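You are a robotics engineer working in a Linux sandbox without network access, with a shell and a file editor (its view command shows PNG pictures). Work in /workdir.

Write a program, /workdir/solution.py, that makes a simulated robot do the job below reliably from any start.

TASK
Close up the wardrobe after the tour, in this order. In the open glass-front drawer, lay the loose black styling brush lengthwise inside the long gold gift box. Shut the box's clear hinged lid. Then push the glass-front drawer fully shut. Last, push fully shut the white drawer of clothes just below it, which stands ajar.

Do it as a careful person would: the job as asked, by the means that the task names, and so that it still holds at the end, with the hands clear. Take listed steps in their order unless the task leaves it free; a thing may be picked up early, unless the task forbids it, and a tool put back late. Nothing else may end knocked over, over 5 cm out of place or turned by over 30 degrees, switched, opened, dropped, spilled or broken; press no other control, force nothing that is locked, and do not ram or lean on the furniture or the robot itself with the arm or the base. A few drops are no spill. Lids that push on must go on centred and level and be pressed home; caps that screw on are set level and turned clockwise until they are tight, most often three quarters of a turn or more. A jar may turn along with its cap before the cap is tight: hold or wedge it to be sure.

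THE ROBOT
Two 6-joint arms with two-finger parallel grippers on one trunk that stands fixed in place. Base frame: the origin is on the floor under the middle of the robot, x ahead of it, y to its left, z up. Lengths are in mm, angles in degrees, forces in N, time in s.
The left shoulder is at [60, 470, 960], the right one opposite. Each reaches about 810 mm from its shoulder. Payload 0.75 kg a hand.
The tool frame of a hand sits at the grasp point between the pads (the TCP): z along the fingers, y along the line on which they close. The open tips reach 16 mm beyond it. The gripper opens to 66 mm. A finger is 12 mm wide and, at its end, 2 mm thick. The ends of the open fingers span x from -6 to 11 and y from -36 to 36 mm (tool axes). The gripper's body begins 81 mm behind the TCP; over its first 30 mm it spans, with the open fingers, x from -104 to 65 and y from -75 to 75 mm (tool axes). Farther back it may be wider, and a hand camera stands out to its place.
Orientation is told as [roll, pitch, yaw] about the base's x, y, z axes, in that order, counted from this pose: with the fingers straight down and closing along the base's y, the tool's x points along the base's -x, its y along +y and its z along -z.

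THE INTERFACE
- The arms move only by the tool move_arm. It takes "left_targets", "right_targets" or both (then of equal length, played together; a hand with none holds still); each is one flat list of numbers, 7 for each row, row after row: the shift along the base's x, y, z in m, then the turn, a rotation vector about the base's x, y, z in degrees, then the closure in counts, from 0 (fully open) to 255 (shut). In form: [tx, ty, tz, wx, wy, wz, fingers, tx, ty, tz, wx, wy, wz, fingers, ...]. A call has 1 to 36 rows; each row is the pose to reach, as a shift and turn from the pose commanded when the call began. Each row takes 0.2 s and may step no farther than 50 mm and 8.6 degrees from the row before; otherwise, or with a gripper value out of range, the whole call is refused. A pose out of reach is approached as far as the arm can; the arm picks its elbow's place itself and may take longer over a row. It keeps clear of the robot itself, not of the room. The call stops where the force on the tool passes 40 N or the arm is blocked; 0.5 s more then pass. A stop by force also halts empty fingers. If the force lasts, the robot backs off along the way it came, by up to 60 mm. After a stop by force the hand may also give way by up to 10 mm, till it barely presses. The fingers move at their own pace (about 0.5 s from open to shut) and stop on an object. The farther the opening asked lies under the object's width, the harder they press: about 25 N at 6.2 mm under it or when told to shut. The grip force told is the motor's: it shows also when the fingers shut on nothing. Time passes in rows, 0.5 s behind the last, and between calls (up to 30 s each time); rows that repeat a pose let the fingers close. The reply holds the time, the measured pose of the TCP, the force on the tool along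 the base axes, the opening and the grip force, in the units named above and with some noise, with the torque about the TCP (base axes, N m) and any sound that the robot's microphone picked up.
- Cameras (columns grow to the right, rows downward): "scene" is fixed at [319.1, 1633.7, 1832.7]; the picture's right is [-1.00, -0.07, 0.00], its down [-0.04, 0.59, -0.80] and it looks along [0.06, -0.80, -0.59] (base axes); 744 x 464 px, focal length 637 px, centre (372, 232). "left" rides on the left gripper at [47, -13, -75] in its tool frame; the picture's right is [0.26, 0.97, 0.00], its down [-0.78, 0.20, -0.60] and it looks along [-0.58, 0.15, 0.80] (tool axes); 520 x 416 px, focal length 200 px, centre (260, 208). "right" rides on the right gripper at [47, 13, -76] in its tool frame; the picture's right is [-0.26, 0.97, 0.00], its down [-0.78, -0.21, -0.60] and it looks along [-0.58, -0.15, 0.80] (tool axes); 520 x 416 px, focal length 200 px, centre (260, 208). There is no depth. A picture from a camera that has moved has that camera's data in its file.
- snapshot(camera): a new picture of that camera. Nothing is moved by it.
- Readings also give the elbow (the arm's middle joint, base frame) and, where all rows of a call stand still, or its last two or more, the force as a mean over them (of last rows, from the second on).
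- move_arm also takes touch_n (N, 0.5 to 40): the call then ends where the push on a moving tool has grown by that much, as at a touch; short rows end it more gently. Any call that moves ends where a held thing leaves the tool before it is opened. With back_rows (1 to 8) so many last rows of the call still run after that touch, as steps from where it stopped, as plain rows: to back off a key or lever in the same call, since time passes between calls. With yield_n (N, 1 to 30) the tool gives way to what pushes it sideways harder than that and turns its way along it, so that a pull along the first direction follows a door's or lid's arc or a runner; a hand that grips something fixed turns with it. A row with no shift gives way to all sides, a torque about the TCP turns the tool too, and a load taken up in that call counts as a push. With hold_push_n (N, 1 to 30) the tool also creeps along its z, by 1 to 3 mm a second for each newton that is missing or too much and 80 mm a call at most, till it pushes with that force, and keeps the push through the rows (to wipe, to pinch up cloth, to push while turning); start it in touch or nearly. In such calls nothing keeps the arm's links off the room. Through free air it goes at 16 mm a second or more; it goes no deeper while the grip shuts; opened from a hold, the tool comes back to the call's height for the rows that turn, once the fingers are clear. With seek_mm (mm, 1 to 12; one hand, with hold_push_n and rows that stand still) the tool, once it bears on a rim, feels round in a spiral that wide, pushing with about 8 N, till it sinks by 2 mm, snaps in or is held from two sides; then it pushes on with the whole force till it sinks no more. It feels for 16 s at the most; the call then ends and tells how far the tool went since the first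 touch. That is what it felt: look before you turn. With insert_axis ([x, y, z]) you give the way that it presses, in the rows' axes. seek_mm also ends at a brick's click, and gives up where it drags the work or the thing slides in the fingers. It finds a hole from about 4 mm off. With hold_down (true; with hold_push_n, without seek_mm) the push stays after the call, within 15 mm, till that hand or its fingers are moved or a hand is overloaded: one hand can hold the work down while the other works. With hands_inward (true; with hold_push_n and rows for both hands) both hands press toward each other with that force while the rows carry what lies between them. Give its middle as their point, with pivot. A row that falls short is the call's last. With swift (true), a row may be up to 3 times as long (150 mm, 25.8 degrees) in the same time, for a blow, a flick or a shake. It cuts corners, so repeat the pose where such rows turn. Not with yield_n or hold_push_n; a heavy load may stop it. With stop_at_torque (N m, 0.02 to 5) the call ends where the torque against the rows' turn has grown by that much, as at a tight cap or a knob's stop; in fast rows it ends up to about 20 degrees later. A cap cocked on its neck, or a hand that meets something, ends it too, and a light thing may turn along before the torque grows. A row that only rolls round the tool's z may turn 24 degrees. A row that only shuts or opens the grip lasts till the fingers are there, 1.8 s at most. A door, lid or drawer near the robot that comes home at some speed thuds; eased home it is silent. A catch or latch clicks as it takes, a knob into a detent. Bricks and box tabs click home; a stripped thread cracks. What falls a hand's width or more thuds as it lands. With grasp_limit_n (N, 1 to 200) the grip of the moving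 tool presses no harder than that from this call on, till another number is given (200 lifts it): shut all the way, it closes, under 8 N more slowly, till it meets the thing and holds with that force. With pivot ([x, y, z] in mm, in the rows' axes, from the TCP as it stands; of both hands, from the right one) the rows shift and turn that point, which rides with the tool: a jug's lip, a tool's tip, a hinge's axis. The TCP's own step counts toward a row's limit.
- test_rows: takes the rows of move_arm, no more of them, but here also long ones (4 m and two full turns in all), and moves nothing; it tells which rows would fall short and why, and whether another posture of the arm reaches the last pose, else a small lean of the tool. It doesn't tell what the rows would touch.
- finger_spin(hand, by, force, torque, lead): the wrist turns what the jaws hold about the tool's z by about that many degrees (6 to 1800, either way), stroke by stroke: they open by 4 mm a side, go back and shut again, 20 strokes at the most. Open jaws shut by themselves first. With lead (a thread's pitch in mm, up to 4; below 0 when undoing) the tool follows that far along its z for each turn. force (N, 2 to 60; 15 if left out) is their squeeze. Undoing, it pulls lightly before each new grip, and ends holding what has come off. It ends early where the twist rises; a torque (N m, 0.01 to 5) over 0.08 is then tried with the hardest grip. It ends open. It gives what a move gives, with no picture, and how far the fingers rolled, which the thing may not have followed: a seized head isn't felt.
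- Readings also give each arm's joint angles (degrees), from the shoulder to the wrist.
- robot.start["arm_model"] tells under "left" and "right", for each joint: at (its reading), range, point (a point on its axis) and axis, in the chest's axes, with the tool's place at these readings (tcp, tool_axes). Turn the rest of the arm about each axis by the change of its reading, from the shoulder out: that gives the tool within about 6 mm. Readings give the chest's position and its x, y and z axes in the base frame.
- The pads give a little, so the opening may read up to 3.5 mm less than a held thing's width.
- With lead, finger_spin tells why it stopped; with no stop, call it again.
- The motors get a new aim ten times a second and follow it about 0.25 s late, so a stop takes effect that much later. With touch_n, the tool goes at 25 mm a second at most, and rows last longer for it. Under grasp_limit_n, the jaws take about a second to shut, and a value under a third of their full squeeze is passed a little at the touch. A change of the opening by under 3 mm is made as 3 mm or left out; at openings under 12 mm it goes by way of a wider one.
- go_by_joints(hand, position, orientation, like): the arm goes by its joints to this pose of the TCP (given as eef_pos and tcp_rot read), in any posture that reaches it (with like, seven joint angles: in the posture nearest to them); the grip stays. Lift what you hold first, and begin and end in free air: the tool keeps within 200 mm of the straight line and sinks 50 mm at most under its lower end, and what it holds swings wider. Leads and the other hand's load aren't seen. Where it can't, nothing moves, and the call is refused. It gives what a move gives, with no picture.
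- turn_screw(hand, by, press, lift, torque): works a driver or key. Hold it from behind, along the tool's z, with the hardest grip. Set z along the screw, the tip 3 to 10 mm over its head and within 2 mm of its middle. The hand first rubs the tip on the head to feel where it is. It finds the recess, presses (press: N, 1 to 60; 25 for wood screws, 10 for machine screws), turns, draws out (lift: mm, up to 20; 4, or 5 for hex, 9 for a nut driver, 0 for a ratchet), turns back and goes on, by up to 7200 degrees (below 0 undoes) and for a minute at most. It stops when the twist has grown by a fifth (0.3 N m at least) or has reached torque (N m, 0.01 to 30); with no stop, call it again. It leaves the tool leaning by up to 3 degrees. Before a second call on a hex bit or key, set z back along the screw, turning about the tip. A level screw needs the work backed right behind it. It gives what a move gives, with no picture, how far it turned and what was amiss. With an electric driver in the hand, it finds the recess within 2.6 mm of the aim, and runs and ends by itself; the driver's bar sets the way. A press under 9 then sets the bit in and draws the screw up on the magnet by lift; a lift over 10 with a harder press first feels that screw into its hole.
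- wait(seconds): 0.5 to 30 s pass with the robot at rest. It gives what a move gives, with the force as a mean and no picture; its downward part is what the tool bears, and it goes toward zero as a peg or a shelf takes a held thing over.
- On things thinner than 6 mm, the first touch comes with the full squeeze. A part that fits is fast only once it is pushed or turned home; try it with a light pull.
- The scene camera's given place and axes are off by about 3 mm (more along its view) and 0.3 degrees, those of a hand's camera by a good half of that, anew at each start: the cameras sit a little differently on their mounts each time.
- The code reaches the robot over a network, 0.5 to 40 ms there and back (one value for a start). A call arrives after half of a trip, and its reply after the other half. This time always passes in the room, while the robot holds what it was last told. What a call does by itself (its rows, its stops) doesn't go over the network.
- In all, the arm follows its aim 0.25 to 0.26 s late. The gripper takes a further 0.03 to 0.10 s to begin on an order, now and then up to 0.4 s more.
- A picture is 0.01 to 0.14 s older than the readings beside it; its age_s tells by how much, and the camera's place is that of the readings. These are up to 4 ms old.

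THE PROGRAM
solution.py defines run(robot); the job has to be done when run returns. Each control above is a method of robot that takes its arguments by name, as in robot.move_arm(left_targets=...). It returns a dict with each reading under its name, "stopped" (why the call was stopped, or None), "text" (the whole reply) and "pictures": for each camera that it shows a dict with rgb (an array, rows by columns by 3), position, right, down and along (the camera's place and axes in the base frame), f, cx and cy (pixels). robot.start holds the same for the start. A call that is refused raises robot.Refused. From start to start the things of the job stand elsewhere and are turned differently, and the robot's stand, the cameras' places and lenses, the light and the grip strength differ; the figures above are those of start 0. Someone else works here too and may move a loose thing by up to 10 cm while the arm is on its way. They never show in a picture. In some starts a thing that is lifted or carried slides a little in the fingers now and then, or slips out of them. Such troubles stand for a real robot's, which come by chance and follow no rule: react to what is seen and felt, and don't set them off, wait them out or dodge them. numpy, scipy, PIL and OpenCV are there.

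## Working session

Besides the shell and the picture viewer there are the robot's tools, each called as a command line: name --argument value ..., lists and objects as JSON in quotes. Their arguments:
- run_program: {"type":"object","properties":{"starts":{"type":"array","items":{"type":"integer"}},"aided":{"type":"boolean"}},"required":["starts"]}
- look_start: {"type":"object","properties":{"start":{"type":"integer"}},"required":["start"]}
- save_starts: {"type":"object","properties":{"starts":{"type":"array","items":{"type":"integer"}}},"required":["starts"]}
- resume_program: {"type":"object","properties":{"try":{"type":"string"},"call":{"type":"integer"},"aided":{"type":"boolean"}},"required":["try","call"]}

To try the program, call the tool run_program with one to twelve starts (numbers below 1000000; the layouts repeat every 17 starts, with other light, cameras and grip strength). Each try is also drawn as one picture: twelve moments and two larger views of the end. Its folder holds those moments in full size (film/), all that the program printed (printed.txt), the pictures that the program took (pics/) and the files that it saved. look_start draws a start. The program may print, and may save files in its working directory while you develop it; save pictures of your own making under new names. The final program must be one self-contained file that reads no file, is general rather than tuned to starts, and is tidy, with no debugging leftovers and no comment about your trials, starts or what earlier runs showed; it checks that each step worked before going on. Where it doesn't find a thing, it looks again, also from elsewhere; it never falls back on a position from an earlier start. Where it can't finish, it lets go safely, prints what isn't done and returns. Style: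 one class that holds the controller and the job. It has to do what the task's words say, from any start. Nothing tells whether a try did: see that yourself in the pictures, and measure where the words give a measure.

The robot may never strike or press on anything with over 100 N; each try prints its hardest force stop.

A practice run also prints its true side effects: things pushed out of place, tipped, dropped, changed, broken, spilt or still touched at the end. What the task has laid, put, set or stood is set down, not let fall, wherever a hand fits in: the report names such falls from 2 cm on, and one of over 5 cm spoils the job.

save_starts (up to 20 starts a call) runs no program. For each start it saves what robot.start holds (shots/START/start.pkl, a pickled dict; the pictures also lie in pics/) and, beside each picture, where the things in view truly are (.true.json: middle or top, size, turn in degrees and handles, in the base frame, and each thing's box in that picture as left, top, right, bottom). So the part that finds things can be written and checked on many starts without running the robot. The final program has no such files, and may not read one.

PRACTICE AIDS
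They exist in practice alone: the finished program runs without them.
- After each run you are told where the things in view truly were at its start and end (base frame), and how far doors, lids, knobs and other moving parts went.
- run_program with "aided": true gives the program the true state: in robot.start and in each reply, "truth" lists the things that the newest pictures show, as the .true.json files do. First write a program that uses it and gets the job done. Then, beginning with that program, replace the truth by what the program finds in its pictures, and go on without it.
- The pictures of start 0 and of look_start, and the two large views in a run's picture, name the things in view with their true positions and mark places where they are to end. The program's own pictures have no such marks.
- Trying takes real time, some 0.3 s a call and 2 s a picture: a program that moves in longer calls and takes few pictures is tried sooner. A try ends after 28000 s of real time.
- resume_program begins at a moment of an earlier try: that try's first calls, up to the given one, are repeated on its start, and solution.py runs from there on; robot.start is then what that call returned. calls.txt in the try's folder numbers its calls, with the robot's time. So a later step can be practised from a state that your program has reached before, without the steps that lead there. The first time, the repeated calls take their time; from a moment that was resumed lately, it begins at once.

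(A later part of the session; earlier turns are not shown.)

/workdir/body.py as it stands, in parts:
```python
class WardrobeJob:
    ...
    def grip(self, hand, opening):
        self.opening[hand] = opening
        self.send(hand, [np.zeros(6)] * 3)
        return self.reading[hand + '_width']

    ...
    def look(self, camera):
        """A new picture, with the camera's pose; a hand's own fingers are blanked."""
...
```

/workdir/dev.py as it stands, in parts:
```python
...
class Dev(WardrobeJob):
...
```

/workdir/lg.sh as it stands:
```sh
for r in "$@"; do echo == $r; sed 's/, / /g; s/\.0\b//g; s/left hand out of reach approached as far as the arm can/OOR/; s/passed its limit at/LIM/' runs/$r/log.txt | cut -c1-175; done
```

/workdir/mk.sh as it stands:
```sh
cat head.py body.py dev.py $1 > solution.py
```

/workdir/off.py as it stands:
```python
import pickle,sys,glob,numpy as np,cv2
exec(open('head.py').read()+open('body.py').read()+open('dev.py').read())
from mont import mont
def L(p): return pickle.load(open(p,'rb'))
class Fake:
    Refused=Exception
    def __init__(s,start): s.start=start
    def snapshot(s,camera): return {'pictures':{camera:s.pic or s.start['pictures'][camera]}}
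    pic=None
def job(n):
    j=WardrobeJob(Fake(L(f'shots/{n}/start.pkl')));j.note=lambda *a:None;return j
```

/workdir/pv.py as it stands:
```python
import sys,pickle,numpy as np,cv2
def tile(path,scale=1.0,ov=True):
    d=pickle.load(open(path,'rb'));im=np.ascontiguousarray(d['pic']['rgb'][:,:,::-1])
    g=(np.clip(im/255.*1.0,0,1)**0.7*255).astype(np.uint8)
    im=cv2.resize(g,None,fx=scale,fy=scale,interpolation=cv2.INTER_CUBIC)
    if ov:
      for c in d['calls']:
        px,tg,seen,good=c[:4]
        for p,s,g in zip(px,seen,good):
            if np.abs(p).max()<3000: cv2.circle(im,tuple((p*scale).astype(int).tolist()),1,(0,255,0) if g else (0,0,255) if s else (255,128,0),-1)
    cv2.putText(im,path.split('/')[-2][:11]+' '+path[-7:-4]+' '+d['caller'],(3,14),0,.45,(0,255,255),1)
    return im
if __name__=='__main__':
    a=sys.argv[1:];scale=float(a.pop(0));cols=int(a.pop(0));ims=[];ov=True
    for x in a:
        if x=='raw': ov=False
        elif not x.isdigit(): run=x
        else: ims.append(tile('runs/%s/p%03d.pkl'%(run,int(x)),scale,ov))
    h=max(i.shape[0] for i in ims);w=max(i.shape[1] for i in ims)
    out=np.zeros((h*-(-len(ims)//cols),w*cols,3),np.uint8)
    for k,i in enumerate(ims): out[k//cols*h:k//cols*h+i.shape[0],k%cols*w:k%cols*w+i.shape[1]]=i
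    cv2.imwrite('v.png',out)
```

run_program --starts '[23,26,29,30,33,42,44,36]' --aided true

```text
start 23: the program ran to its end; ended at 203 s after 180 calls; force stops 25, the hardest at 40 N; side effects: none; picture: runs/024_start23/film.png
truly, at the start (base frame, mm): styling brush middle [353.0, 288.0, 705.0], turned 67.0 degrees; gift box middle [332.0, -125.0, 717.0], turned -88.0 degrees; gift box lid middle [395.0, -123.0, 794.0], turned to 110.0 degrees (shut 0.0, open 130.0); glass-front drawer middle [538.0, 217.0, 709.0], slid to 360.0 (shut 0.0, open 420.0); microphone case middle [533.0, 427.0, 781.0], turned -84.0 degrees; battery case middle [501.0, 81.0, 728.0], turned -87.0 degrees; mascara tube middle [329.0, 3.0, 694.0], turned -87.0 degrees; memory card case middle [405.0, 492.0, 708.0], turned -88.0 degrees; ring light case middle [603.0, 435.0, 723.0], turned -88.0 degrees
truly, at the end (base frame, mm): styling brush middle [718.0, -109.0, 725.0], turned -88.0 degrees; gift box middle [713.0, -109.0, 717.0], turned -88.0 degrees; gift box lid middle [712.0, -110.0, 749.0], turned to -0.0 degrees (shut 0.0, open 130.0); glass-front drawer middle [898.0, 231.0, 709.0], slid to 0.0 (shut 0.0, open 420.0); sweater drawer middle [860.0, 230.0, 523.0], slid to 0.0 (shut 0.0, open 420.0); filter wallet middle [667.0, 596.0, 689.0], turned -88.0 degrees; power bank middle [764.0, 643.0, 728.0], turned -88.0 degrees; striped top middle [850.0, 437.0, 595.0], its own corners (two of the hem, then the upper outer ends) [[615.0, 667.0, 583.0], [636.0, 176.0, 607.0], [1072.0, 278.0, 586.0], [1058.0, 611.0, 587.0]], the middle of its top edge [1046.0, 444.0, 586.0], 90% lying open; microphone case middle [893.0, 441.0, 781.0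], turned -84.0 degrees
truly, parts that move: gift box lid turns from 0 (shut) to 130 (open) degrees: 110 at the start, -0 to 130 on the way, -0 at the end; glass-front drawer slides from 0 (shut) to 420 (open) mm: 360 at the start, -0 to 360 on the way, 0 at the end; sock drawer slides from 0 (shut) to 420 (open) mm: 0 at the start, 0 to 0 on the way, 0 at the end; sweater drawer slides from 0 (shut) to 420 (open) mm: 90 at the start, -0 to 90 on the way, 0 at the end
PLAN direct False end -1.0 x -17 tilt 18 lean -0 room 23
PLAN direct True end 1.0 x -26 tilt 30 lean -0 room 17

start 26: the program ran to its end; ended at 156 s after 117 calls; force stops 4, the hardest at 40 N; side effects: none; picture: runs/024_start26/film.png
truly, at the start (base frame, mm): styling brush middle [302.0, 313.0, 705.0], turned 112.0 degrees; gift box middle [330.0, -66.0, 717.0], turned -84.0 degrees; gift box lid middle [393.0, -61.0, 794.0], turned to 110.0 degrees (shut 0.0, open 130.0); glass-front drawer middle [512.0, 289.0, 709.0], slid to 360.0 (shut 0.0, open 420.0); battery case middle [485.0, 150.0, 728.0], turned -83.0 degrees; microphone case middle [493.0, 498.0, 781.0], turned -80.0 degrees; mascara tube middle [319.0, 61.0, 694.0], turned -83.0 degrees; memory card case middle [361.0, 554.0, 708.0], turned -84.0 degrees; headphones middle [592.0, -50.0, 722.0], turned -84.0 degrees; camera middle [645.0, 203.0, 730.0], turned -74.0 degrees; ring light case middle [562.0, 510.0, 723.0], turned -84.0 degrees
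truly, at the end (base frame, mm): styling brush middle [704.0, -22.0, 725.0], turned -86.0 degrees; gift box middle [699.0, -24.0, 717.0], turned -85.0 degrees; gift box lid middle [699.0, -25.0, 749.0], turned to -0.0 degrees (shut 0.0, open 130.0); glass-front drawer middle [870.0, 327.0, 709.0], slid to 0.0 (shut 0.0, open 420.0); sweater drawer middle [832.0, 323.0, 523.0], slid to 0.0 (shut 0.0, open 420.0); filter wallet middle [615.0, 675.0, 689.0], turned -84.0 degrees; memory card case middle [719.0, 593.0, 708.0], turned -84.0 degrees; power bank middle [708.0, 729.0, 728.0], turned -84.0 degrees; microphone case middle [850.0, 537.0, 781.0], turned -80.0 degrees; sock drawer middle [832.0, 323.0, 912.0], slid to 0.0 (shut 0.0, open 420.0)
truly, parts that move: gift box lid turns from 0 (shut) to 130 (open) degrees: 110 at the start, -0 to 130 on the way, -0 at the end; glass-front drawer slides from 0 (shut) to 420 (open) mm: 360 at the start, -0 to 360 on the way, 0 at the end; sock drawer slides from 0 (shut) to 420 (open) mm: 0 at the start, 0 to 0 on the way, 0 at the end; sweater drawer slides from 0 (shut) to 420 (open) mm: 90 at the start, -0 to 90 on the way, 0 at the end; loungewear drawer slides from 0 (shut) to 420 (open) mm: 0 at the start, 0 to 0 on the way, 0 at the end
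PLAN direct True end 1.0 x -26 tilt 30 lean -0 room 14

start 29: the program ran to its end; ended at 219 s after 160 calls; force stops 5, the hardest at 58 N; side effects: none; picture: runs/024_start29/film.png
truly, at the start (base frame, mm): styling brush middle [356.0, 277.0, 705.0], turned 105.0 degrees; gift box middle [325.0, -131.0, 717.0], turned -88.0 degrees; gift box lid middle [389.0, -129.0, 794.0], turned to 110.0 degrees (shut 0.0, open 130.0); glass-front drawer middle [531.0, 212.0, 709.0], slid to 360.0 (shut 0.0, open 420.0); mascara tube middle [322.0, -3.0, 694.0], turned -87.0 degrees; headphones middle [588.0, -131.0, 722.0], turned -88.0 degrees; battery case middle [494.0, 75.0, 728.0], turned -87.0 degrees
truly, at the end (base frame, mm): styling brush middle [712.0, -112.0, 725.0], turned -89.0 degrees; gift box middle [708.0, -114.0, 717.0], turned -87.0 degrees; gift box lid middle [707.0, -115.0, 749.0], turned to -0.0 degrees (shut 0.0, open 130.0); glass-front drawer middle [891.0, 227.0, 709.0], slid to 0.0 (shut 0.0, open 420.0); sweater drawer middle [852.0, 225.0, 523.0], slid to 0.0 (shut 0.0, open 420.0); filter wallet middle [659.0, 590.0, 689.0], turned -88.0 degrees; memory card case middle [757.0, 501.0, 708.0], turned -88.0 degrees; power bank middle [755.0, 638.0, 728.0], turned -88.0 degrees; striped top middle [842.0, 432.0, 595.0], its own corners (two of the hem, then the upper outer ends) [[606.0, 661.0, 583.0], [629.0, 171.0, 607.0], [1065.0, 274.0, 586.0], [1049.0, 606.0, 586.0]], the middle of its top edge [1038.0, 440.0, 586.0], 90% lying open; microphone case middle [885.0, 436.0, 781.0], turned -84.0 degrees
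truly, parts that move: gift box lid turns from 0 (shut) to 130 (open) degrees: 110 at the start, -0 to 130 on the way, -0 at the end; glass-front drawer slides from 0 (shut) to 420 (open) mm: 360 at the start, -0 to 360 on the way, 0 at the end; sock drawer slides from 0 (shut) to 420 (open) mm: 0 at the start, 0 to 0 on the way, 0 at the end; sweater drawer slides from 0 (shut) to 420 (open) mm: 90 at the start, -0 to 90 on the way, 0 at the end; loungewear drawer slides from 0 (shut) to 420 (open) mm: 0 at the start, 0 to 0 on the way, 0 at the end
PLAN direct True end 1.0 x -26 tilt 25 lean 9 room 13

start 30: the program ran to its end; ended at 52 s after 31 calls; force stops 0; side effects: none; picture: runs/024_start30/film.png
truly, at the start (base frame, mm): styling brush middle [354.0, 492.0, 705.0], turned 125.0 degrees; gift box middle [313.0, 78.0, 717.0], turned -92.0 degrees; gift box lid middle [376.0, 74.0, 794.0], turned to 110.0 degrees (shut 0.0, open 130.0); glass-front drawer middle [545.0, 403.0, 709.0], slid to 360.0 (shut 0.0, open 420.0); mascara tube middle [320.0, 205.0, 694.0], turned -91.0 degrees; headphones middle [575.0, 56.0, 722.0], turned -92.0 degrees; battery case middle [498.0, 269.0, 728.0], turned -91.0 degrees; microphone case middle [555.0, 613.0, 781.0], turned -88.0 degrees; rolled socks middle [700.0, 447.0, 905.0], turned -91.0 degrees; rolled belt middle [703.0, 266.0, 899.0], turned -92.0 degrees; rolled socks middle [704.0, 557.0, 905.0], turned -98.0 degrees; memory card case middle [433.0, 687.0, 708.0], turned -92.0 degrees
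truly, at the end (base frame, mm): styling brush middle [354.0, 492.0, 705.0], turned 125.0 degrees; gift box middle [313.0, 78.0, 717.0], turned -92.0 degrees; gift box lid middle [376.0, 74.0, 794.0], turned to 110.0 degrees (shut 0.0, open 130.0); glass-front drawer middle [545.0, 403.0, 709.0], slid to 360.0 (shut 0.0, open 420.0); sweater drawer middle [777.0, 394.0, 523.0], slid to 90.0 (shut 0.0, open 420.0); mascara tube middle [320.0, 205.0, 694.0], turned -91.0 degrees; battery case middle [498.0, 269.0, 728.0], turned -91.0 degrees; headphones middle [575.0, 56.0, 722.0], turned -92.0 degrees; rolled belt middle [703.0, 266.0, 899.0], turned -92.0 degrees
truly, parts that move: gift box lid turns from 0 (shut) to 130 (open) degrees: 110 at the start, 110 to 110 on the way, 110 at the end; glass-front drawer slides from 0 (shut) to 420 (open) mm: 360 at the start, 360 to 360 on the way, 360 at the end; sweater drawer slides from 0 (shut) to 420 (open) mm: 90 at the start, 90 to 90 on the way, 90 at the end
Stopped: the gift box could not be slid to where the hand fits into it. Not done: laying the brush in the gift box, shutting the box's lid, shutting the glass-front drawer, shutting the white drawer.

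start 33: the program ran to its end; ended at 152 s after 118 calls; force stops 4, the hardest at 52 N; side effects: none; picture: runs/024_start33/film.png
truly, at the start (base frame, mm): styling brush middle [367.0, 327.0, 705.0], turned -108.0 degrees; gift box middle [373.0, -63.0, 717.0], turned -84.0 degrees; gift box lid middle [436.0, -58.0, 794.0], turned to 110.0 degrees (shut 0.0, open 130.0); glass-front drawer middle [558.0, 291.0, 709.0], slid to 360.0 (shut 0.0, open 420.0); mascara tube middle [363.0, 64.0, 694.0], turned -83.0 degrees; battery case middle [530.0, 153.0, 728.0], turned -83.0 degrees; microphone case middle [539.0, 500.0, 781.0], turned -80.0 degrees; headphones middle [635.0, -48.0, 722.0], turned -84.0 degrees; memory card case middle [408.0, 557.0, 708.0], turned -84.0 degrees; camera middle [690.0, 204.0, 730.0], turned -74.0 degrees; ring light case middle [608.0, 513.0, 723.0], turned -84.0 degrees; rolled socks middle [814.0, 368.0, 905.0], turned -55.0 degrees
truly, at the end (base frame, mm): styling brush middle [744.0, -19.0, 725.0], turned -89.0 degrees; gift box middle [746.0, -18.0, 717.0], turned -88.0 degrees; gift box lid middle [746.0, -20.0, 749.0], turned to -0.0 degrees (shut 0.0, open 130.0); glass-front drawer middle [916.0, 328.0, 709.0], slid to 0.0 (shut 0.0, open 420.0); sweater drawer middle [878.0, 324.0, 523.0], slid to 0.0 (shut 0.0, open 420.0); filter wallet middle [663.0, 677.0, 689.0], turned -84.0 degrees; rolled socks middle [803.0, 477.0, 905.0], turned -62.0 degrees; rolled socks middle [814.0, 368.0, 905.0], turned -55.0 degrees; power bank middle [756.0, 731.0, 728.0], turned -84.0 degrees; striped top middle [855.0, 530.0, 595.0], its own corners (two of the hem, then the upper outer ends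) [[606.0, 745.0, 583.0], [659.0, 256.0, 607.0], [1087.0, 386.0, 586.0], [1052.0, 716.0, 587.0]], the middle of its top edge [1050.0, 549.0, 586.0], 90% lying open; microphone case middle [897.0, 537.0, 781.0], turned -80.0 degrees
truly, parts that move: gift box lid turns from 0 (shut) to 130 (open) degrees: 110 at the start, -0 to 130 on the way, -0 at the end; glass-front drawer slides from 0 (shut) to 420 (open) mm: 360 at the start, -0 to 360 on the way, 0 at the end; sock drawer slides from 0 (shut) to 420 (open) mm: 0 at the start, 0 to 0 on the way, 0 at the end; sweater drawer slides from 0 (shut) to 420 (open) mm: 90 at the start, -0 to 90 on the way, 0 at the end; loungewear drawer slides from 0 (shut) to 420 (open) mm: 0 at the start, 0 to 0 on the way, 0 at the end
PLAN direct True end 1.0 x -26 tilt 25 lean -9 room 17

start 42: the program ran to its end; ended at 144 s after 112 calls; force stops 4, the hardest at 42 N; side effects: none; picture: runs/024_start42/film.png
truly, at the start (base frame, mm): styling brush middle [322.0, 278.0, 705.0], turned -94.0 degrees; gift box middle [326.0, -100.0, 717.0], turned -88.0 degrees; gift box lid middle [389.0, -98.0, 794.0], turned to 110.0 degrees (shut 0.0, open 130.0); glass-front drawer middle [531.0, 243.0, 709.0], slid to 360.0 (shut 0.0, open 420.0); mascara tube middle [323.0, 27.0, 694.0], turned -87.0 degrees; headphones middle [589.0, -100.0, 722.0], turned -88.0 degrees; battery case middle [494.0, 106.0, 728.0], turned -87.0 degrees; rolled socks middle [682.0, 299.0, 905.0], turned -87.0 degrees; microphone case middle [524.0, 453.0, 781.0], turned -84.0 degrees; rolled socks middle [677.0, 409.0, 905.0], turned -94.0 degrees; rolled belt middle [699.0, 120.0, 899.0], turned -87.0 degrees
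truly, at the end (base frame, mm): styling brush middle [713.0, -79.0, 725.0], turned -89.0 degrees; gift box middle [710.0, -82.0, 717.0], turned -88.0 degrees; gift box lid middle [709.0, -83.0, 749.0], turned to -0.0 degrees (shut 0.0, open 130.0); glass-front drawer middle [891.0, 258.0, 709.0], slid to 0.0 (shut 0.0, open 420.0); sweater drawer middle [852.0, 257.0, 523.0], slid to 0.0 (shut 0.0, open 420.0); rolled socks middle [672.0, 519.0, 905.0], turned -101.0 degrees; rolled socks middle [677.0, 409.0, 905.0], turned -94.0 degrees; filter wallet middle [658.0, 622.0, 689.0], turned -88.0 degrees; rolled socks middle [682.0, 299.0, 905.0], turned -87.0 degrees; power bank middle [754.0, 670.0, 728.0], turned -88.0 degrees; striped top middle [842.0, 464.0, 595.0], its own corners (two of the hem, then the upper outer ends) [[605.0, 693.0, 583.0], [629.0, 202.0, 607.0], [1065.0, 306.0, 586.0], [1049.0, 639.0, 587.0]], the middle of its top edge [1037.0, 472.0, 586.0], 90% lying open; rolled belt middle [699.0, 120.0, 899.0], turned -87.0 degrees
truly, parts that move: gift box lid turns from 0 (shut) to 130 (open) degrees: 110 at the start, -0 to 130 on the way, -0 at the end; glass-front drawer slides from 0 (shut) to 420 (open) mm: 360 at the start, -0 to 360 on the way, 0 at the end; sock drawer slides from 0 (shut) to 420 (open) mm: 0 at the start, 0 to 0 on the way, 0 at the end; sweater drawer slides from 0 (shut) to 420 (open) mm: 90 at the start, -0 to 90 on the way, 0 at the end
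PLAN direct True end 1.0 x -26 tilt 25 lean 9 room 17

start 44: the program ran to its end; ended at 146 s after 116 calls; force stops 4, the hardest at 45 N; side effects: none; picture: runs/024_start44/film.png
truly, at the start (base frame, mm): styling brush middle [340.0, 281.0, 705.0], turned -112.0 degrees; gift box middle [317.0, -89.0, 717.0], turned -87.0 degrees; gift box lid middle [381.0, -87.0, 794.0], turned to 110.0 degrees (shut 0.0, open 130.0); glass-front drawer middle [519.0, 255.0, 709.0], slid to 360.0 (shut 0.0, open 420.0); rolled socks middle [670.0, 313.0, 905.0], turned -86.0 degrees; battery case middle [484.0, 118.0, 728.0], turned -86.0 degrees; rolled belt middle [689.0, 133.0, 899.0], turned -87.0 degrees; mascara tube middle [313.0, 38.0, 694.0], turned -86.0 degrees; rolled socks middle [664.0, 423.0, 905.0], turned -93.0 degrees; microphone case middle [511.0, 465.0, 781.0], turned -83.0 degrees; headphones middle [580.0, -87.0, 722.0], turned -87.0 degrees
truly, at the end (base frame, mm): styling brush middle [709.0, -69.0, 725.0], turned -86.0 degrees; gift box middle [708.0, -69.0, 717.0], turned -87.0 degrees; gift box lid middle [707.0, -70.0, 749.0], turned to -0.0 degrees (shut 0.0, open 130.0); glass-front drawer middle [879.0, 274.0, 709.0], slid to -0.0 (shut 0.0, open 420.0); sweater drawer middle [841.0, 272.0, 523.0], slid to 0.0 (shut 0.0, open 420.0); rolled socks middle [658.0, 533.0, 905.0], turned -100.0 degrees; rolled socks middle [664.0, 423.0, 905.0], turned -93.0 degrees; rolled socks middle [670.0, 313.0, 905.0], turned -86.0 degrees; filter wallet middle [644.0, 635.0, 689.0], turned -87.0 degrees; power bank middle [739.0, 684.0, 728.0], turned -87.0 degrees; rolled belt middle [689.0, 133.0, 899.0], turned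 -87.0 degrees; microphone case middle [871.0, 484.0, 781.0], turned -83.0 degrees; striped top middle [828.0, 479.0, 595.0], its own corners (two of the hem, then the upper outer ends) [[590.0, 705.0, 583.0], [618.0, 215.0, 607.0], [1053.0, 323.0, 586.0], [1034.0, 655.0, 586.0]], the middle of its top edge [1024.0, 488.0, 586.0], 89% lying open
truly, parts that move: gift box lid turns from 0 (shut) to 130 (open) degrees: 110 at the start, -0 to 130 on the way, -0 at the end; glass-front drawer slides from 0 (shut) to 420 (open) mm: 360 at the start, -0 to 360 on the way, -0 at the end; sock drawer slides from 0 (shut) to 420 (open) mm: 0 at the start, 0 to 0 on the way, 0 at the end; sweater drawer slides from 0 (shut) to 420 (open) mm: 90 at the start, -0 to 90 on the way, 0 at the end
PLAN direct True end 1.0 x -25 tilt 20 lean -9 room 12
PLAN direct True end 1.0 x -25 tilt 20 lean -9 room 19

start 36: the program ran to its end; ended at 201 s after 134 calls; force stops 0; side effects: none; picture: runs/024_start36/film.png
truly, at the start (base frame, mm): styling brush middle [335.0, 258.0, 705.0], turned 132.0 degrees; gift box middle [356.0, -124.0, 717.0], turned -85.0 degrees; gift box lid middle [419.0, -119.0, 794.0], turned to 110.0 degrees (shut 0.0, open 130.0); glass-front drawer middle [544.0, 228.0, 709.0], slid to 360.0 (shut 0.0, open 420.0); mascara tube middle [346.0, 3.0, 694.0], turned -84.0 degrees; headphones middle [618.0, -112.0, 722.0], turned -85.0 degrees; battery case middle [514.0, 90.0, 728.0], turned -84.0 degrees; rolled socks middle [692.0, 292.0, 905.0], turned -84.0 degrees; rolled belt middle [718.0, 113.0, 899.0], turned -85.0 degrees; microphone case middle [528.0, 437.0, 781.0], turned -81.0 degrees
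truly, at the end (base frame, mm): styling brush middle [307.0, 340.0, 708.0], turned 100.0 degrees; gift box middle [388.0, -120.0, 717.0], turned -85.0 degrees; gift box lid middle [466.0, -115.0, 786.0], turned to 130.0 degrees (shut 0.0, open 130.0); glass-front drawer middle [544.0, 228.0, 709.0], slid to 360.0 (shut 0.0, open 420.0); sweater drawer middle [775.0, 249.0, 523.0], slid to 90.0 (shut 0.0, open 420.0); memory card case middle [397.0, 496.0, 708.0], turned -85.0 degrees; microphone case middle [528.0, 437.0, 781.0], turned -81.0 degrees; filter wallet middle [295.0, 580.0, 689.0], turned -85.0 degrees; battery case middle [514.0, 90.0, 728.0], turned -84.0 degrees; ring light case middle [597.0, 449.0, 723.0], turned -85.0 degrees; power bank middle [389.0, 633.0, 728.0], turned -85.0 degrees; mascara tube middle [346.0, 3.0, 694.0], turned -84.0 degrees; rolled socks middle [682.0, 401.0, 905.0], turned -91.0 degrees; rolled socks middle [692.0, 292.0, 905.0], turned -84.0 degrees; rolled socks middle [672.0, 511.0, 905.0], turned -98.0 degrees; camera middle [675.0, 140.0, 730.0], turned -75.0 degrees
truly, parts that move: gift box lid turns from 0 (shut) to 130 (open) degrees: 110 at the start, 110 to 130 on the way, 130 at the end; glass-front drawer slides from 0 (shut) to 420 (open) mm: 360 at the start, 360 to 360 on the way, 360 at the end; sweater drawer slides from 0 (shut) to 420 (open) mm: 90 at the start, 90 to 90 on the way, 90 at the end
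Stopped: the brush could not be picked up. Not done: laying the brush in the gift box, shutting the box's lid, shutting the glass-front drawer, shutting the white drawer.
irect False end -1.0 x 25 tilt 12 lean 25 room 14
PLAN direct False end -1.0 x -20 tilt -6 lean 15 room 5
PLAN direct False end -1.0 x -20 tilt -12 lean 15 room 4
PLAN direct False end -1.0 x -20 tilt -6 lean 15 room 4
PLAN direct False end -1.0 x -20 tilt -12 lean 15 room 5
PLAN direct False end -1.0 x -20 tilt -6 lean 15 room 4
PLAN direct False end -1.0 x -20 tilt -12 lean 15 room 4
PLAN direct False end -1.0 x -20 tilt -6 lean 15 room 4
PLAN direct False end -1.0 x -20 tilt -6 lean 15 room 4
```

```bash
cd /workdir && sh lg.sh 024_start30 | head -12; sh lg.sh 024_start36 | head -48
```

```text
== 024_start30
  2 l box z867 sc 0.73 gl 0.081 sh 0.87 [60.4 -338.5 0.2] true [61.8 -333 0] off [-6.7 9.6 -4.5 2.6 0.5 -3.4] ends 10
  3 l box z880 sc 0.58 gl 0.003 sh 0.91 [47.7 -332.4 -1.3] true [61.8 -333 0] off [-6.7 9 -1.6 2.4 0.5 -3.4] ends 11
  4 l box z870 sc 0.64 gl 0.068 sh 0.85 [61.8 -339.7 0.7] true [61.8 -333 0] off [-6.7 5 -4.6 2.1 -0.1 -2.8] ends 10
  5 l box z880 sc 0.58 gl 0.003 sh 0.91 [47.5 -338.6 -0.7] true [61.8 -333 0] off [-7.5 4.7 -1.6 2 0.3 -2.9] ends 11
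  6 l box z871 sc 0.65 gl 0.069 sh 0.92 [61.4 -340.6 0.8] true [61.8 -333 0] off [-5.9 4.1 -3.7 1.8 0.4 -2.7] ends 15
  7 l box z879 sc 0.54 gl 0.003 sh 0.89 [48.1 -338.7 -0.5] true [61.8 -333 0] off [-6.2 4.7 -1.4 2 0.5 -2.7] ends 10
  8 l box z871 sc 0.66 gl 0.067 sh 0.92 [61.8 -338.9 0.8] true [61.8 -333 0] off [-6 4.7 -3.6 2 0.1 -2.7] ends 14
  9 l box z879 sc 0.58 gl 0.002 sh 0.90 [48.4 -339.1 -0.5] true [61.8 -333 0] off [-6.7 4.4 -1.7 1.9 0.3 -2.8] ends 11
 10 l box z871 sc 0.66 gl 0.069 sh 0.89 [62.6 -340.9 0.8] true [61.8 -333 0] off [-6.9 4.2 -4.1 1.9 -0.6 -2.8] ends 13
 11 l box z879 sc 0.59 gl 0.003 sh 0.89 [48.7 -339.7 -0.7] true [61.8 -333 0] off [-7.8 4.3 -1.5 2 -0.3 -2.8] ends 10
 12 l box z871 sc 0.68 gl 0.070 sh 0.94 [62.4 -341.7 0.9] true [61.8 -333 0] off [-6.6 3.5 -3.4 1.6 -0.5 -2.6] ends 16
== 024_start36
  2 l box z881 sc 0.74 gl 0.086 sh 0.89 [61.8 -334.6 -0.2] true [62.8 -333.3 -0.2] off [-4.3 -1.2 1.9 -0.7 -1.4 -2.5] ends 15
  3 r box z880 sc 0.46 gl 0.062 sh 0.72 [64.8 -332 1] true [62.8 -333.3 -0.2] off [-2.2 2 9.3 1.5 1.5 -0.8] ends 4
  4 r box z875 sc 0.65 gl 0.003 sh 0.92 [64.9 -331.5 1.3] true [62.8 -333.3 -0.2] off [-5.7 -3.9 4.7 0.1 2.7 -1.6] ends 13
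  5 r box z789 sc 0.36 gl 0.000 sh 0.79 [64.8 -331.3 1.4] true [62.8 -333.3 -0.2] off [-3.2 -5.4 3.6 -0.1 1.9 -1.9] ends 7
  > after push 31.1 [131.1 -330.2 752.5] F [-11.8 -11.2 4.3] w 66 q [45 -7 46] box [94 -332.2 -0.2] t1 lid 130 brush [76.8 49 126.8 705] t0
  6 l box z876 sc 0.72 gl 0.062 sh 0.89 [94.7 -332.4 -0.1] true [95 -332.3 -0.2] off [-3.2 -0.9 0.2 -0.8 -0.9 -2] ends 16
  7 l brush z897 sc 0.77 gl 0.061 sh 0.87 [74.6 44.8 126.8] true [76.8 49 126.8] off [-1.3 -0.8 -3.4 0.4 -1 -2.2] 
PLAN direct False end -1 x -20 tilt -6 lean 5 room 18
  8 l brush z847 sc 0.79 gl 0.056 sh 0.94 [72.7 45.6 128.4] true [76.8 49 126.8] off [-4.1 -2.3 -0.6 -0.9 -0.2 -1.4] 
  9 l brush z763 sc 0.83 gl 0.000 sh 0.90 [73.7 46 128.6] true [76.8 49 126.8] off [-6.7 -3.4 -0.7 -0.7 -0.7 -1.6] 
 10 l brush z716 sc 0.76 gl 0.000 sh 0.74 [74.5 46.5 128.7] true [76.8 49 126.8] off [-7.2 -3.6 -1.4 0 -1.7 -1.6] 
  > before grip 53.2 [85.9 31.2 716.8] F [11.7 -7 -8.6] w 66 q [37 6 42] box [95 -332.3 -0.2] t0 lid 130 brush [76.8 49 126.8 705] t0
  > lifted 56.2 [86 31.9 736.3] F [10.2 -7.1 -11.4] w 53.6 q [34 5 44] box [95 -332.3 -0.2] t0 lid 130 brush [75.8 49.1 125.8 725] t1
 11 held sh 0.82 w 53.6 [-0.8 1.6 0 0 1.6 0]
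 12 held sh 0.94 w 53.6 [1 -0 -0.5 0.9 -1.3 -0.7]
  > released 61.8 [100.5 42.3 719.9] F [2.5 -0.7 3.7] w 65.7 q [36 -2 42] box [95 -332.3 -0.2] t0 lid 130 brush [105.2 62.5 87.8 705] t0
 13 l brush z888 sc 0.93 gl 0.060 sh 0.95 [102.4 59.4 88.7] true [105.2 62.5 87.8] off [-1.1 -0 -2.9 0.7 -0.8 -2.1] 
PLAN direct True end 1 x -26 tilt 30 lean 3 room 17
 14 l brush z845 sc 0.87 gl 0.000 sh 0.91 [102.5 59.8 88.9] true [105.2 62.5 87.8] off [-0.1 -9.7 -0.9 -1 1.2 -2.7] 
 15 l brush z757 sc 0.53 gl 0.000 sh 0.95 [59 140.2 89.3] true [58.3 142.1 87.8] off [1 -9.5 -3.7 -0.9 0.8 -2.7] 
 16 l brush z886 sc 0.82 gl 0.058 sh 0.78 [52.7 136.3 89] true [58.3 142.1 87.8] off [-2.3 -0.5 -4.8 1 0 -1.5] 
PLAN direct False end -1 x 25 tilt 12 lean 25 room 14
 17 l brush z843 sc 0.56 gl 0.042 sh 0.97 [53.9 138.9 88.7] true [58.3 142.1 87.8] off [-3.3 0.7 -3.9 -0.1 -0.3 -2.6] 
 18 l brush z760 sc 0.52 gl 0.000 sh 0.69 [54.1 139 88.4] true [58.3 142.1 87.8] off [-6.7 0.4 -2.6 0.3 1.1 -1.7] 
 19 l brush z713 sc 0.48 gl 0.000 sh 0.76 [54.4 139.1 89] true [57.1 140.2 89.8] off [-6.7 1.6 -4.7 0.1 0.1 -3.7] 
  > before grip 95.9 [56.6 164.2 715.3] F [-4 -0.5 -9.1] w 41.6 q [34 26 46] box [95 -332.3 -0.2] t0 lid 130 brush [57.1 140.2 89.8 705] t0
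 20 l box z876 sc 0.78 gl 0.063 sh 0.90 [94.7 -332.5 -0.2] true [95 -332.3 -0.2] off [-3.1 -1.3 0.4 -0.7 -1 -2.2] ends 17
SEATED sh 0.14 [[18 -131 -16] [20 67 -13]]
LIE 0.49 0.47
 21 l brush z903 sc 0.69 gl 0.061 sh 0.74 [57.7 131.6 99.4] true [56.4 133.2 94.8] off [3.5 1.5 2.5 -0 -0.2 -0.4] 
PLAN direct False end -1 x -20 tilt -6 lean 15 room 5
 22 l brush z841 sc 0.66 gl 0.060 sh 0.59 [62.4 134.6 97.6] true [56.4 133.2 94.8] off [5.6 -4.9 5.6 -1.8 -0.6 -0.4] 
 23 l brush z752 sc 0.60 gl 0.000 sh 0.44 False true [56.4 133.2 94.8] off [5.6 -4.9 5.6 -1.8 -0.6 -0.4] 
LIE 0.51 0.46
 24 l brush z887 sc 0.71 gl 0.059 sh 0.59 [55.9 127.1 97.3] true [56.4 133.2 94.8] off [-0.1 5.6 -1.4 1.2 0.1 -1.4] 
PLAN direct False end -1 x -20 tilt -12 lean 15 room 4
 25 l brush z836 sc 0.63 gl 0.054 sh 0.53 [55.3 127.4 96.3] true [56.4 133.2 94.8] off [-0.5 -4.9 0.1 -2.1 0.3 -0.8] 
 26 l brush z750 sc 0.61 gl 0.000 sh 0.44 False true [56.4 133.2 94.8] off [-0.5 -4.9 0.1 -2.1 0.3 -0.8] 
LIE 0.51 0.47
 27 l brush z891 sc 0.69 gl 0.057 sh 0.70 [56.9 132.6 99.7] true [56.4 133.2 94.8] off [2.8 0.9 2.2 -0.1 -0.1 -0.4] 
PLAN direct False end -1 x -20 tilt -6 lean 15 room 4
 28 l brush z838 sc 0.69 gl 0.061 sh 0.52 [58.6 132.2 98] true [56.4 133.2 94.8] off [1.8 -3 2 -1.7 -0.1 -0.5] 
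 29 l brush z751 sc 0.61 gl 0.000 sh 0.35 False true [56.4 133.2 94.8] off [1.8 -3 2 -1.7 -0.1 -0.5] 
LIE 0.51 0.47
 30 l brush z889 sc 0.70 gl 0.057 sh 0.70 [56.2 129.6 97.7] true [56.4 133.2 94.8] off [0.9 3.6 -0.3 0.6 0.1 -0.9] 
PLAN direct False end -1 x -20 tilt -12 lean 15 room 5
 31 l brush z837 sc 0.62 gl 0.054 sh 0.56 [55.8 128.7 96.3] true [56.4 133.2 94.8] off [-0.2 -4.2 0.5 -2.2 0.2 -0.7] 
```

```bash
cd /workdir && python pv.py 1 3 024_start30 2 3 024_start36 18 19 21 23; python - <<'E'
from hz import *
for n in (19,20,21): d=L('runs/024_start36/p%03d.pkl'%n);print(d['T']['styling brush'],d['reading']['left_width'])
E
grep -n "" runs/024_start36/calls.txt | sed -n 66,76p | cut -c1-200
```

```text
{'name': 'styling brush', 'centre': [307.0, 347.0, 705.0], 'size': [198.0, 58.0, 38.0], 'yaw': 95.0, 'tilt': 0, 'foot_top_z': [686.0, 724.0]} 41.6
{'name': 'styling brush', 'centre': [307.0, 340.0, 708.0], 'size': [198.0, 58.0, 38.0], 'yaw': 100.0, 'tilt': 67, 'foot_top_z': [666.0, 750.0]} 65.5
{'name': 'styling brush', 'centre': [307.0, 340.0, 708.0], 'size': [198.0, 58.0, 38.0], 'yaw': 100.0, 'tilt': 67, 'foot_top_z': [666.0, 750.0]} 65.5
66:66 90.9 s snapshot
67:67 92.7 s move_arm
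68:68 93.5 s move_arm
69:69 94.2 s move_arm
70:70 94.9 s move_arm
71:71 95.0 s snapshot
72:72 95.9 s move_arm
73:73 96.0 s snapshot
74:74 97.3 s move_arm
75:75 101.7 s move_arm
76:76 101.7 s snapshot
```

View /workdir/v.png

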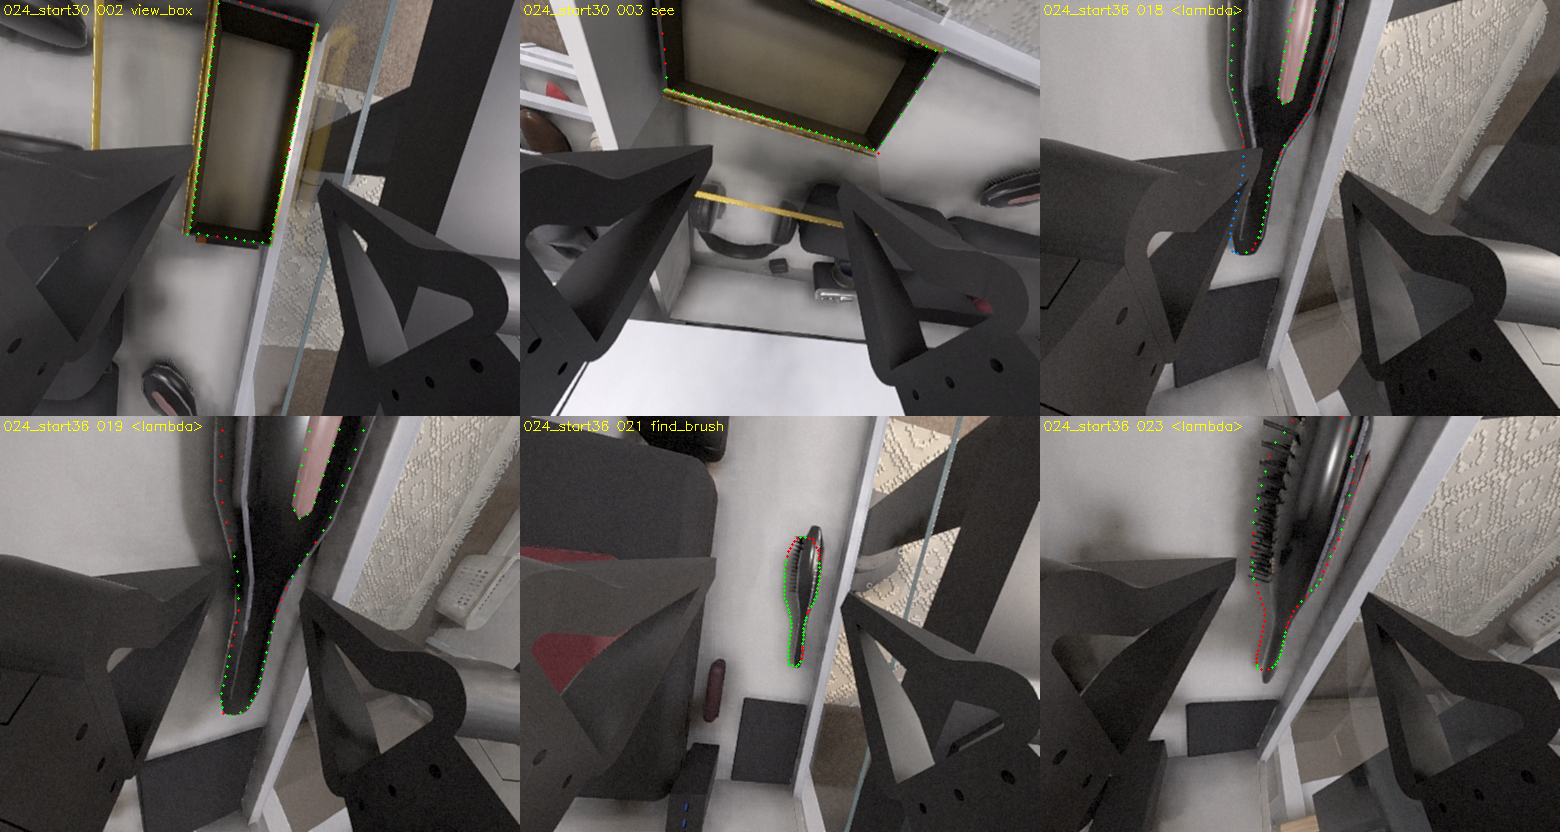

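```bash
cd /workdir && for d in runs/01[3-9]* runs/02*; do sh lg.sh ${d#runs/} 2>/dev/null | grep -E "PLAN|lifted" | grep -A1 "direct False" | grep -B1 lifted | sed -E 's/.*> lifted.* w ([0-9.]+) .*brush (.*)/   w \1 \2/' | tr '\n' ' ' | sed "s/PLAN direct False/\n${d#runs/}/g"; done | cut -c1-130; echo; cat > x5.py <<'E'

def run(robot):
    j=Dev(robot)
    def p():
        j.look('left');r=j.reading;t=j.T['styling brush'];print(r['left_eef_pos'],r['left_width'],r['left_gripper_force'],t['centre'],t['yaw'],t['tilt'])
    for o in (36,30,25,21,17,12,0):
        j.grip('left',o);p()
E
sh mk.sh x5.py
```

```text
013_start19 end -1 tilt 5 lean -0 room 19    w 53.1 [108.6 110.3 125.8 772] t0 
013_start20 end -1 tilt 25 lean -0 room 17    w 52.7 [112.3 109.7 106.8 769] t3 
013_start31 end 1 tilt -10 lean -5 room 20    w 51.8 [112.9 -7.2 -102.6 771] t1 
019_start22 end 1 x 19 tilt 12 lean -0 room 20    w 24.8 [120 18.4 -92.6 721] t1 
019_start28 end -1 x -19 tilt -0 lean -10 room 20    w 52.6 [120.9 92 86.1 723] t1 
024_start23 end -1 x -17 tilt 18 lean -0 room 23    w 53.6 [96.1 79.3 64.8 726] t0 
024_start36 end -1 x -20 tilt -6 lean 5 room 18    w 53.6 [75.8 49.1 125.8 725] t1 
```

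resume_program --try "024_start36" --call 73 --aided true

```text
start 36: the program ran to its end; ended at 106 s after 14 calls; force stops 0; side effects: styling brush is still touched; picture: runs/025_start36/film.png
truly, at the start (base frame, mm): styling brush middle [335.0, 258.0, 705.0], turned 132.0 degrees; gift box middle [356.0, -124.0, 717.0], turned -85.0 degrees; gift box lid middle [419.0, -119.0, 794.0], turned to 110.0 degrees (shut 0.0, open 130.0); glass-front drawer middle [544.0, 228.0, 709.0], slid to 360.0 (shut 0.0, open 420.0); mascara tube middle [346.0, 3.0, 694.0], turned -84.0 degrees; headphones middle [618.0, -112.0, 722.0], turned -85.0 degrees; battery case middle [514.0, 90.0, 728.0], turned -84.0 degrees; rolled socks middle [692.0, 292.0, 905.0], turned -84.0 degrees; rolled belt middle [718.0, 113.0, 899.0], turned -85.0 degrees; microphone case middle [528.0, 437.0, 781.0], turned -81.0 degrees
truly, at the end (base frame, mm): styling brush middle [304.0, 338.0, 707.0], turned 98.0 degrees; gift box middle [388.0, -120.0, 717.0], turned -85.0 degrees; gift box lid middle [466.0, -115.0, 786.0], turned to 130.0 degrees (shut 0.0, open 130.0); glass-front drawer middle [544.0, 228.0, 709.0], slid to 360.0 (shut 0.0, open 420.0); sweater drawer middle [775.0, 249.0, 523.0], slid to 90.0 (shut 0.0, open 420.0); memory card case middle [397.0, 496.0, 708.0], turned -85.0 degrees; filter wallet middle [295.0, 580.0, 689.0], turned -85.0 degrees; microphone case middle [528.0, 437.0, 781.0], turned -81.0 degrees; ring light case middle [597.0, 449.0, 723.0], turned -85.0 degrees; battery case middle [514.0, 90.0, 728.0], turned -84.0 degrees; mascara tube middle [346.0, 3.0, 694.0], turned -84.0 degrees; rolled socks middle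 [682.0, 401.0, 905.0], turned -91.0 degrees; rolled socks middle [672.0, 511.0, 905.0], turned -98.0 degrees; rolled socks middle [692.0, 292.0, 905.0], turned -84.0 degrees; camera middle [675.0, 140.0, 730.0], turned -75.0 degrees
truly, parts that move: gift box lid turns from 0 (shut) to 130 (open) degrees: 110 at the start, 110 to 130 on the way, 130 at the end; glass-front drawer slides from 0 (shut) to 420 (open) mm: 360 at the start, 360 to 360 on the way, 360 at the end; sweater drawer slides from 0 (shut) to 420 (open) mm: 90 at the start, 90 to 90 on the way, 90 at the end
[309.3, 369.0, 720.4] 35.6 0.0 [307.0, 347.0, 705.0] 95.0 0
[309.5, 369.1, 720.5] 29.6 0.1 [306.0, 347.0, 705.0] 95.0 0
[310.6, 368.3, 722.1] 25.0 0.1 [308.0, 341.0, 705.0] 103.0 2
[310.5, 368.6, 722.1] 20.3 2.4 [306.0, 339.0, 706.0] 99.0 15
[309.6, 368.9, 722.8] 17.9 5.2 [304.0, 339.0, 706.0] 99.0 22
[309.8, 368.5, 723.3] 16.5 27.7 [304.0, 338.0, 707.0] 98.0 23
[309.8, 368.5, 723.3] 16.5 27.5 [304.0, 338.0, 707.0] 98.0 23
```

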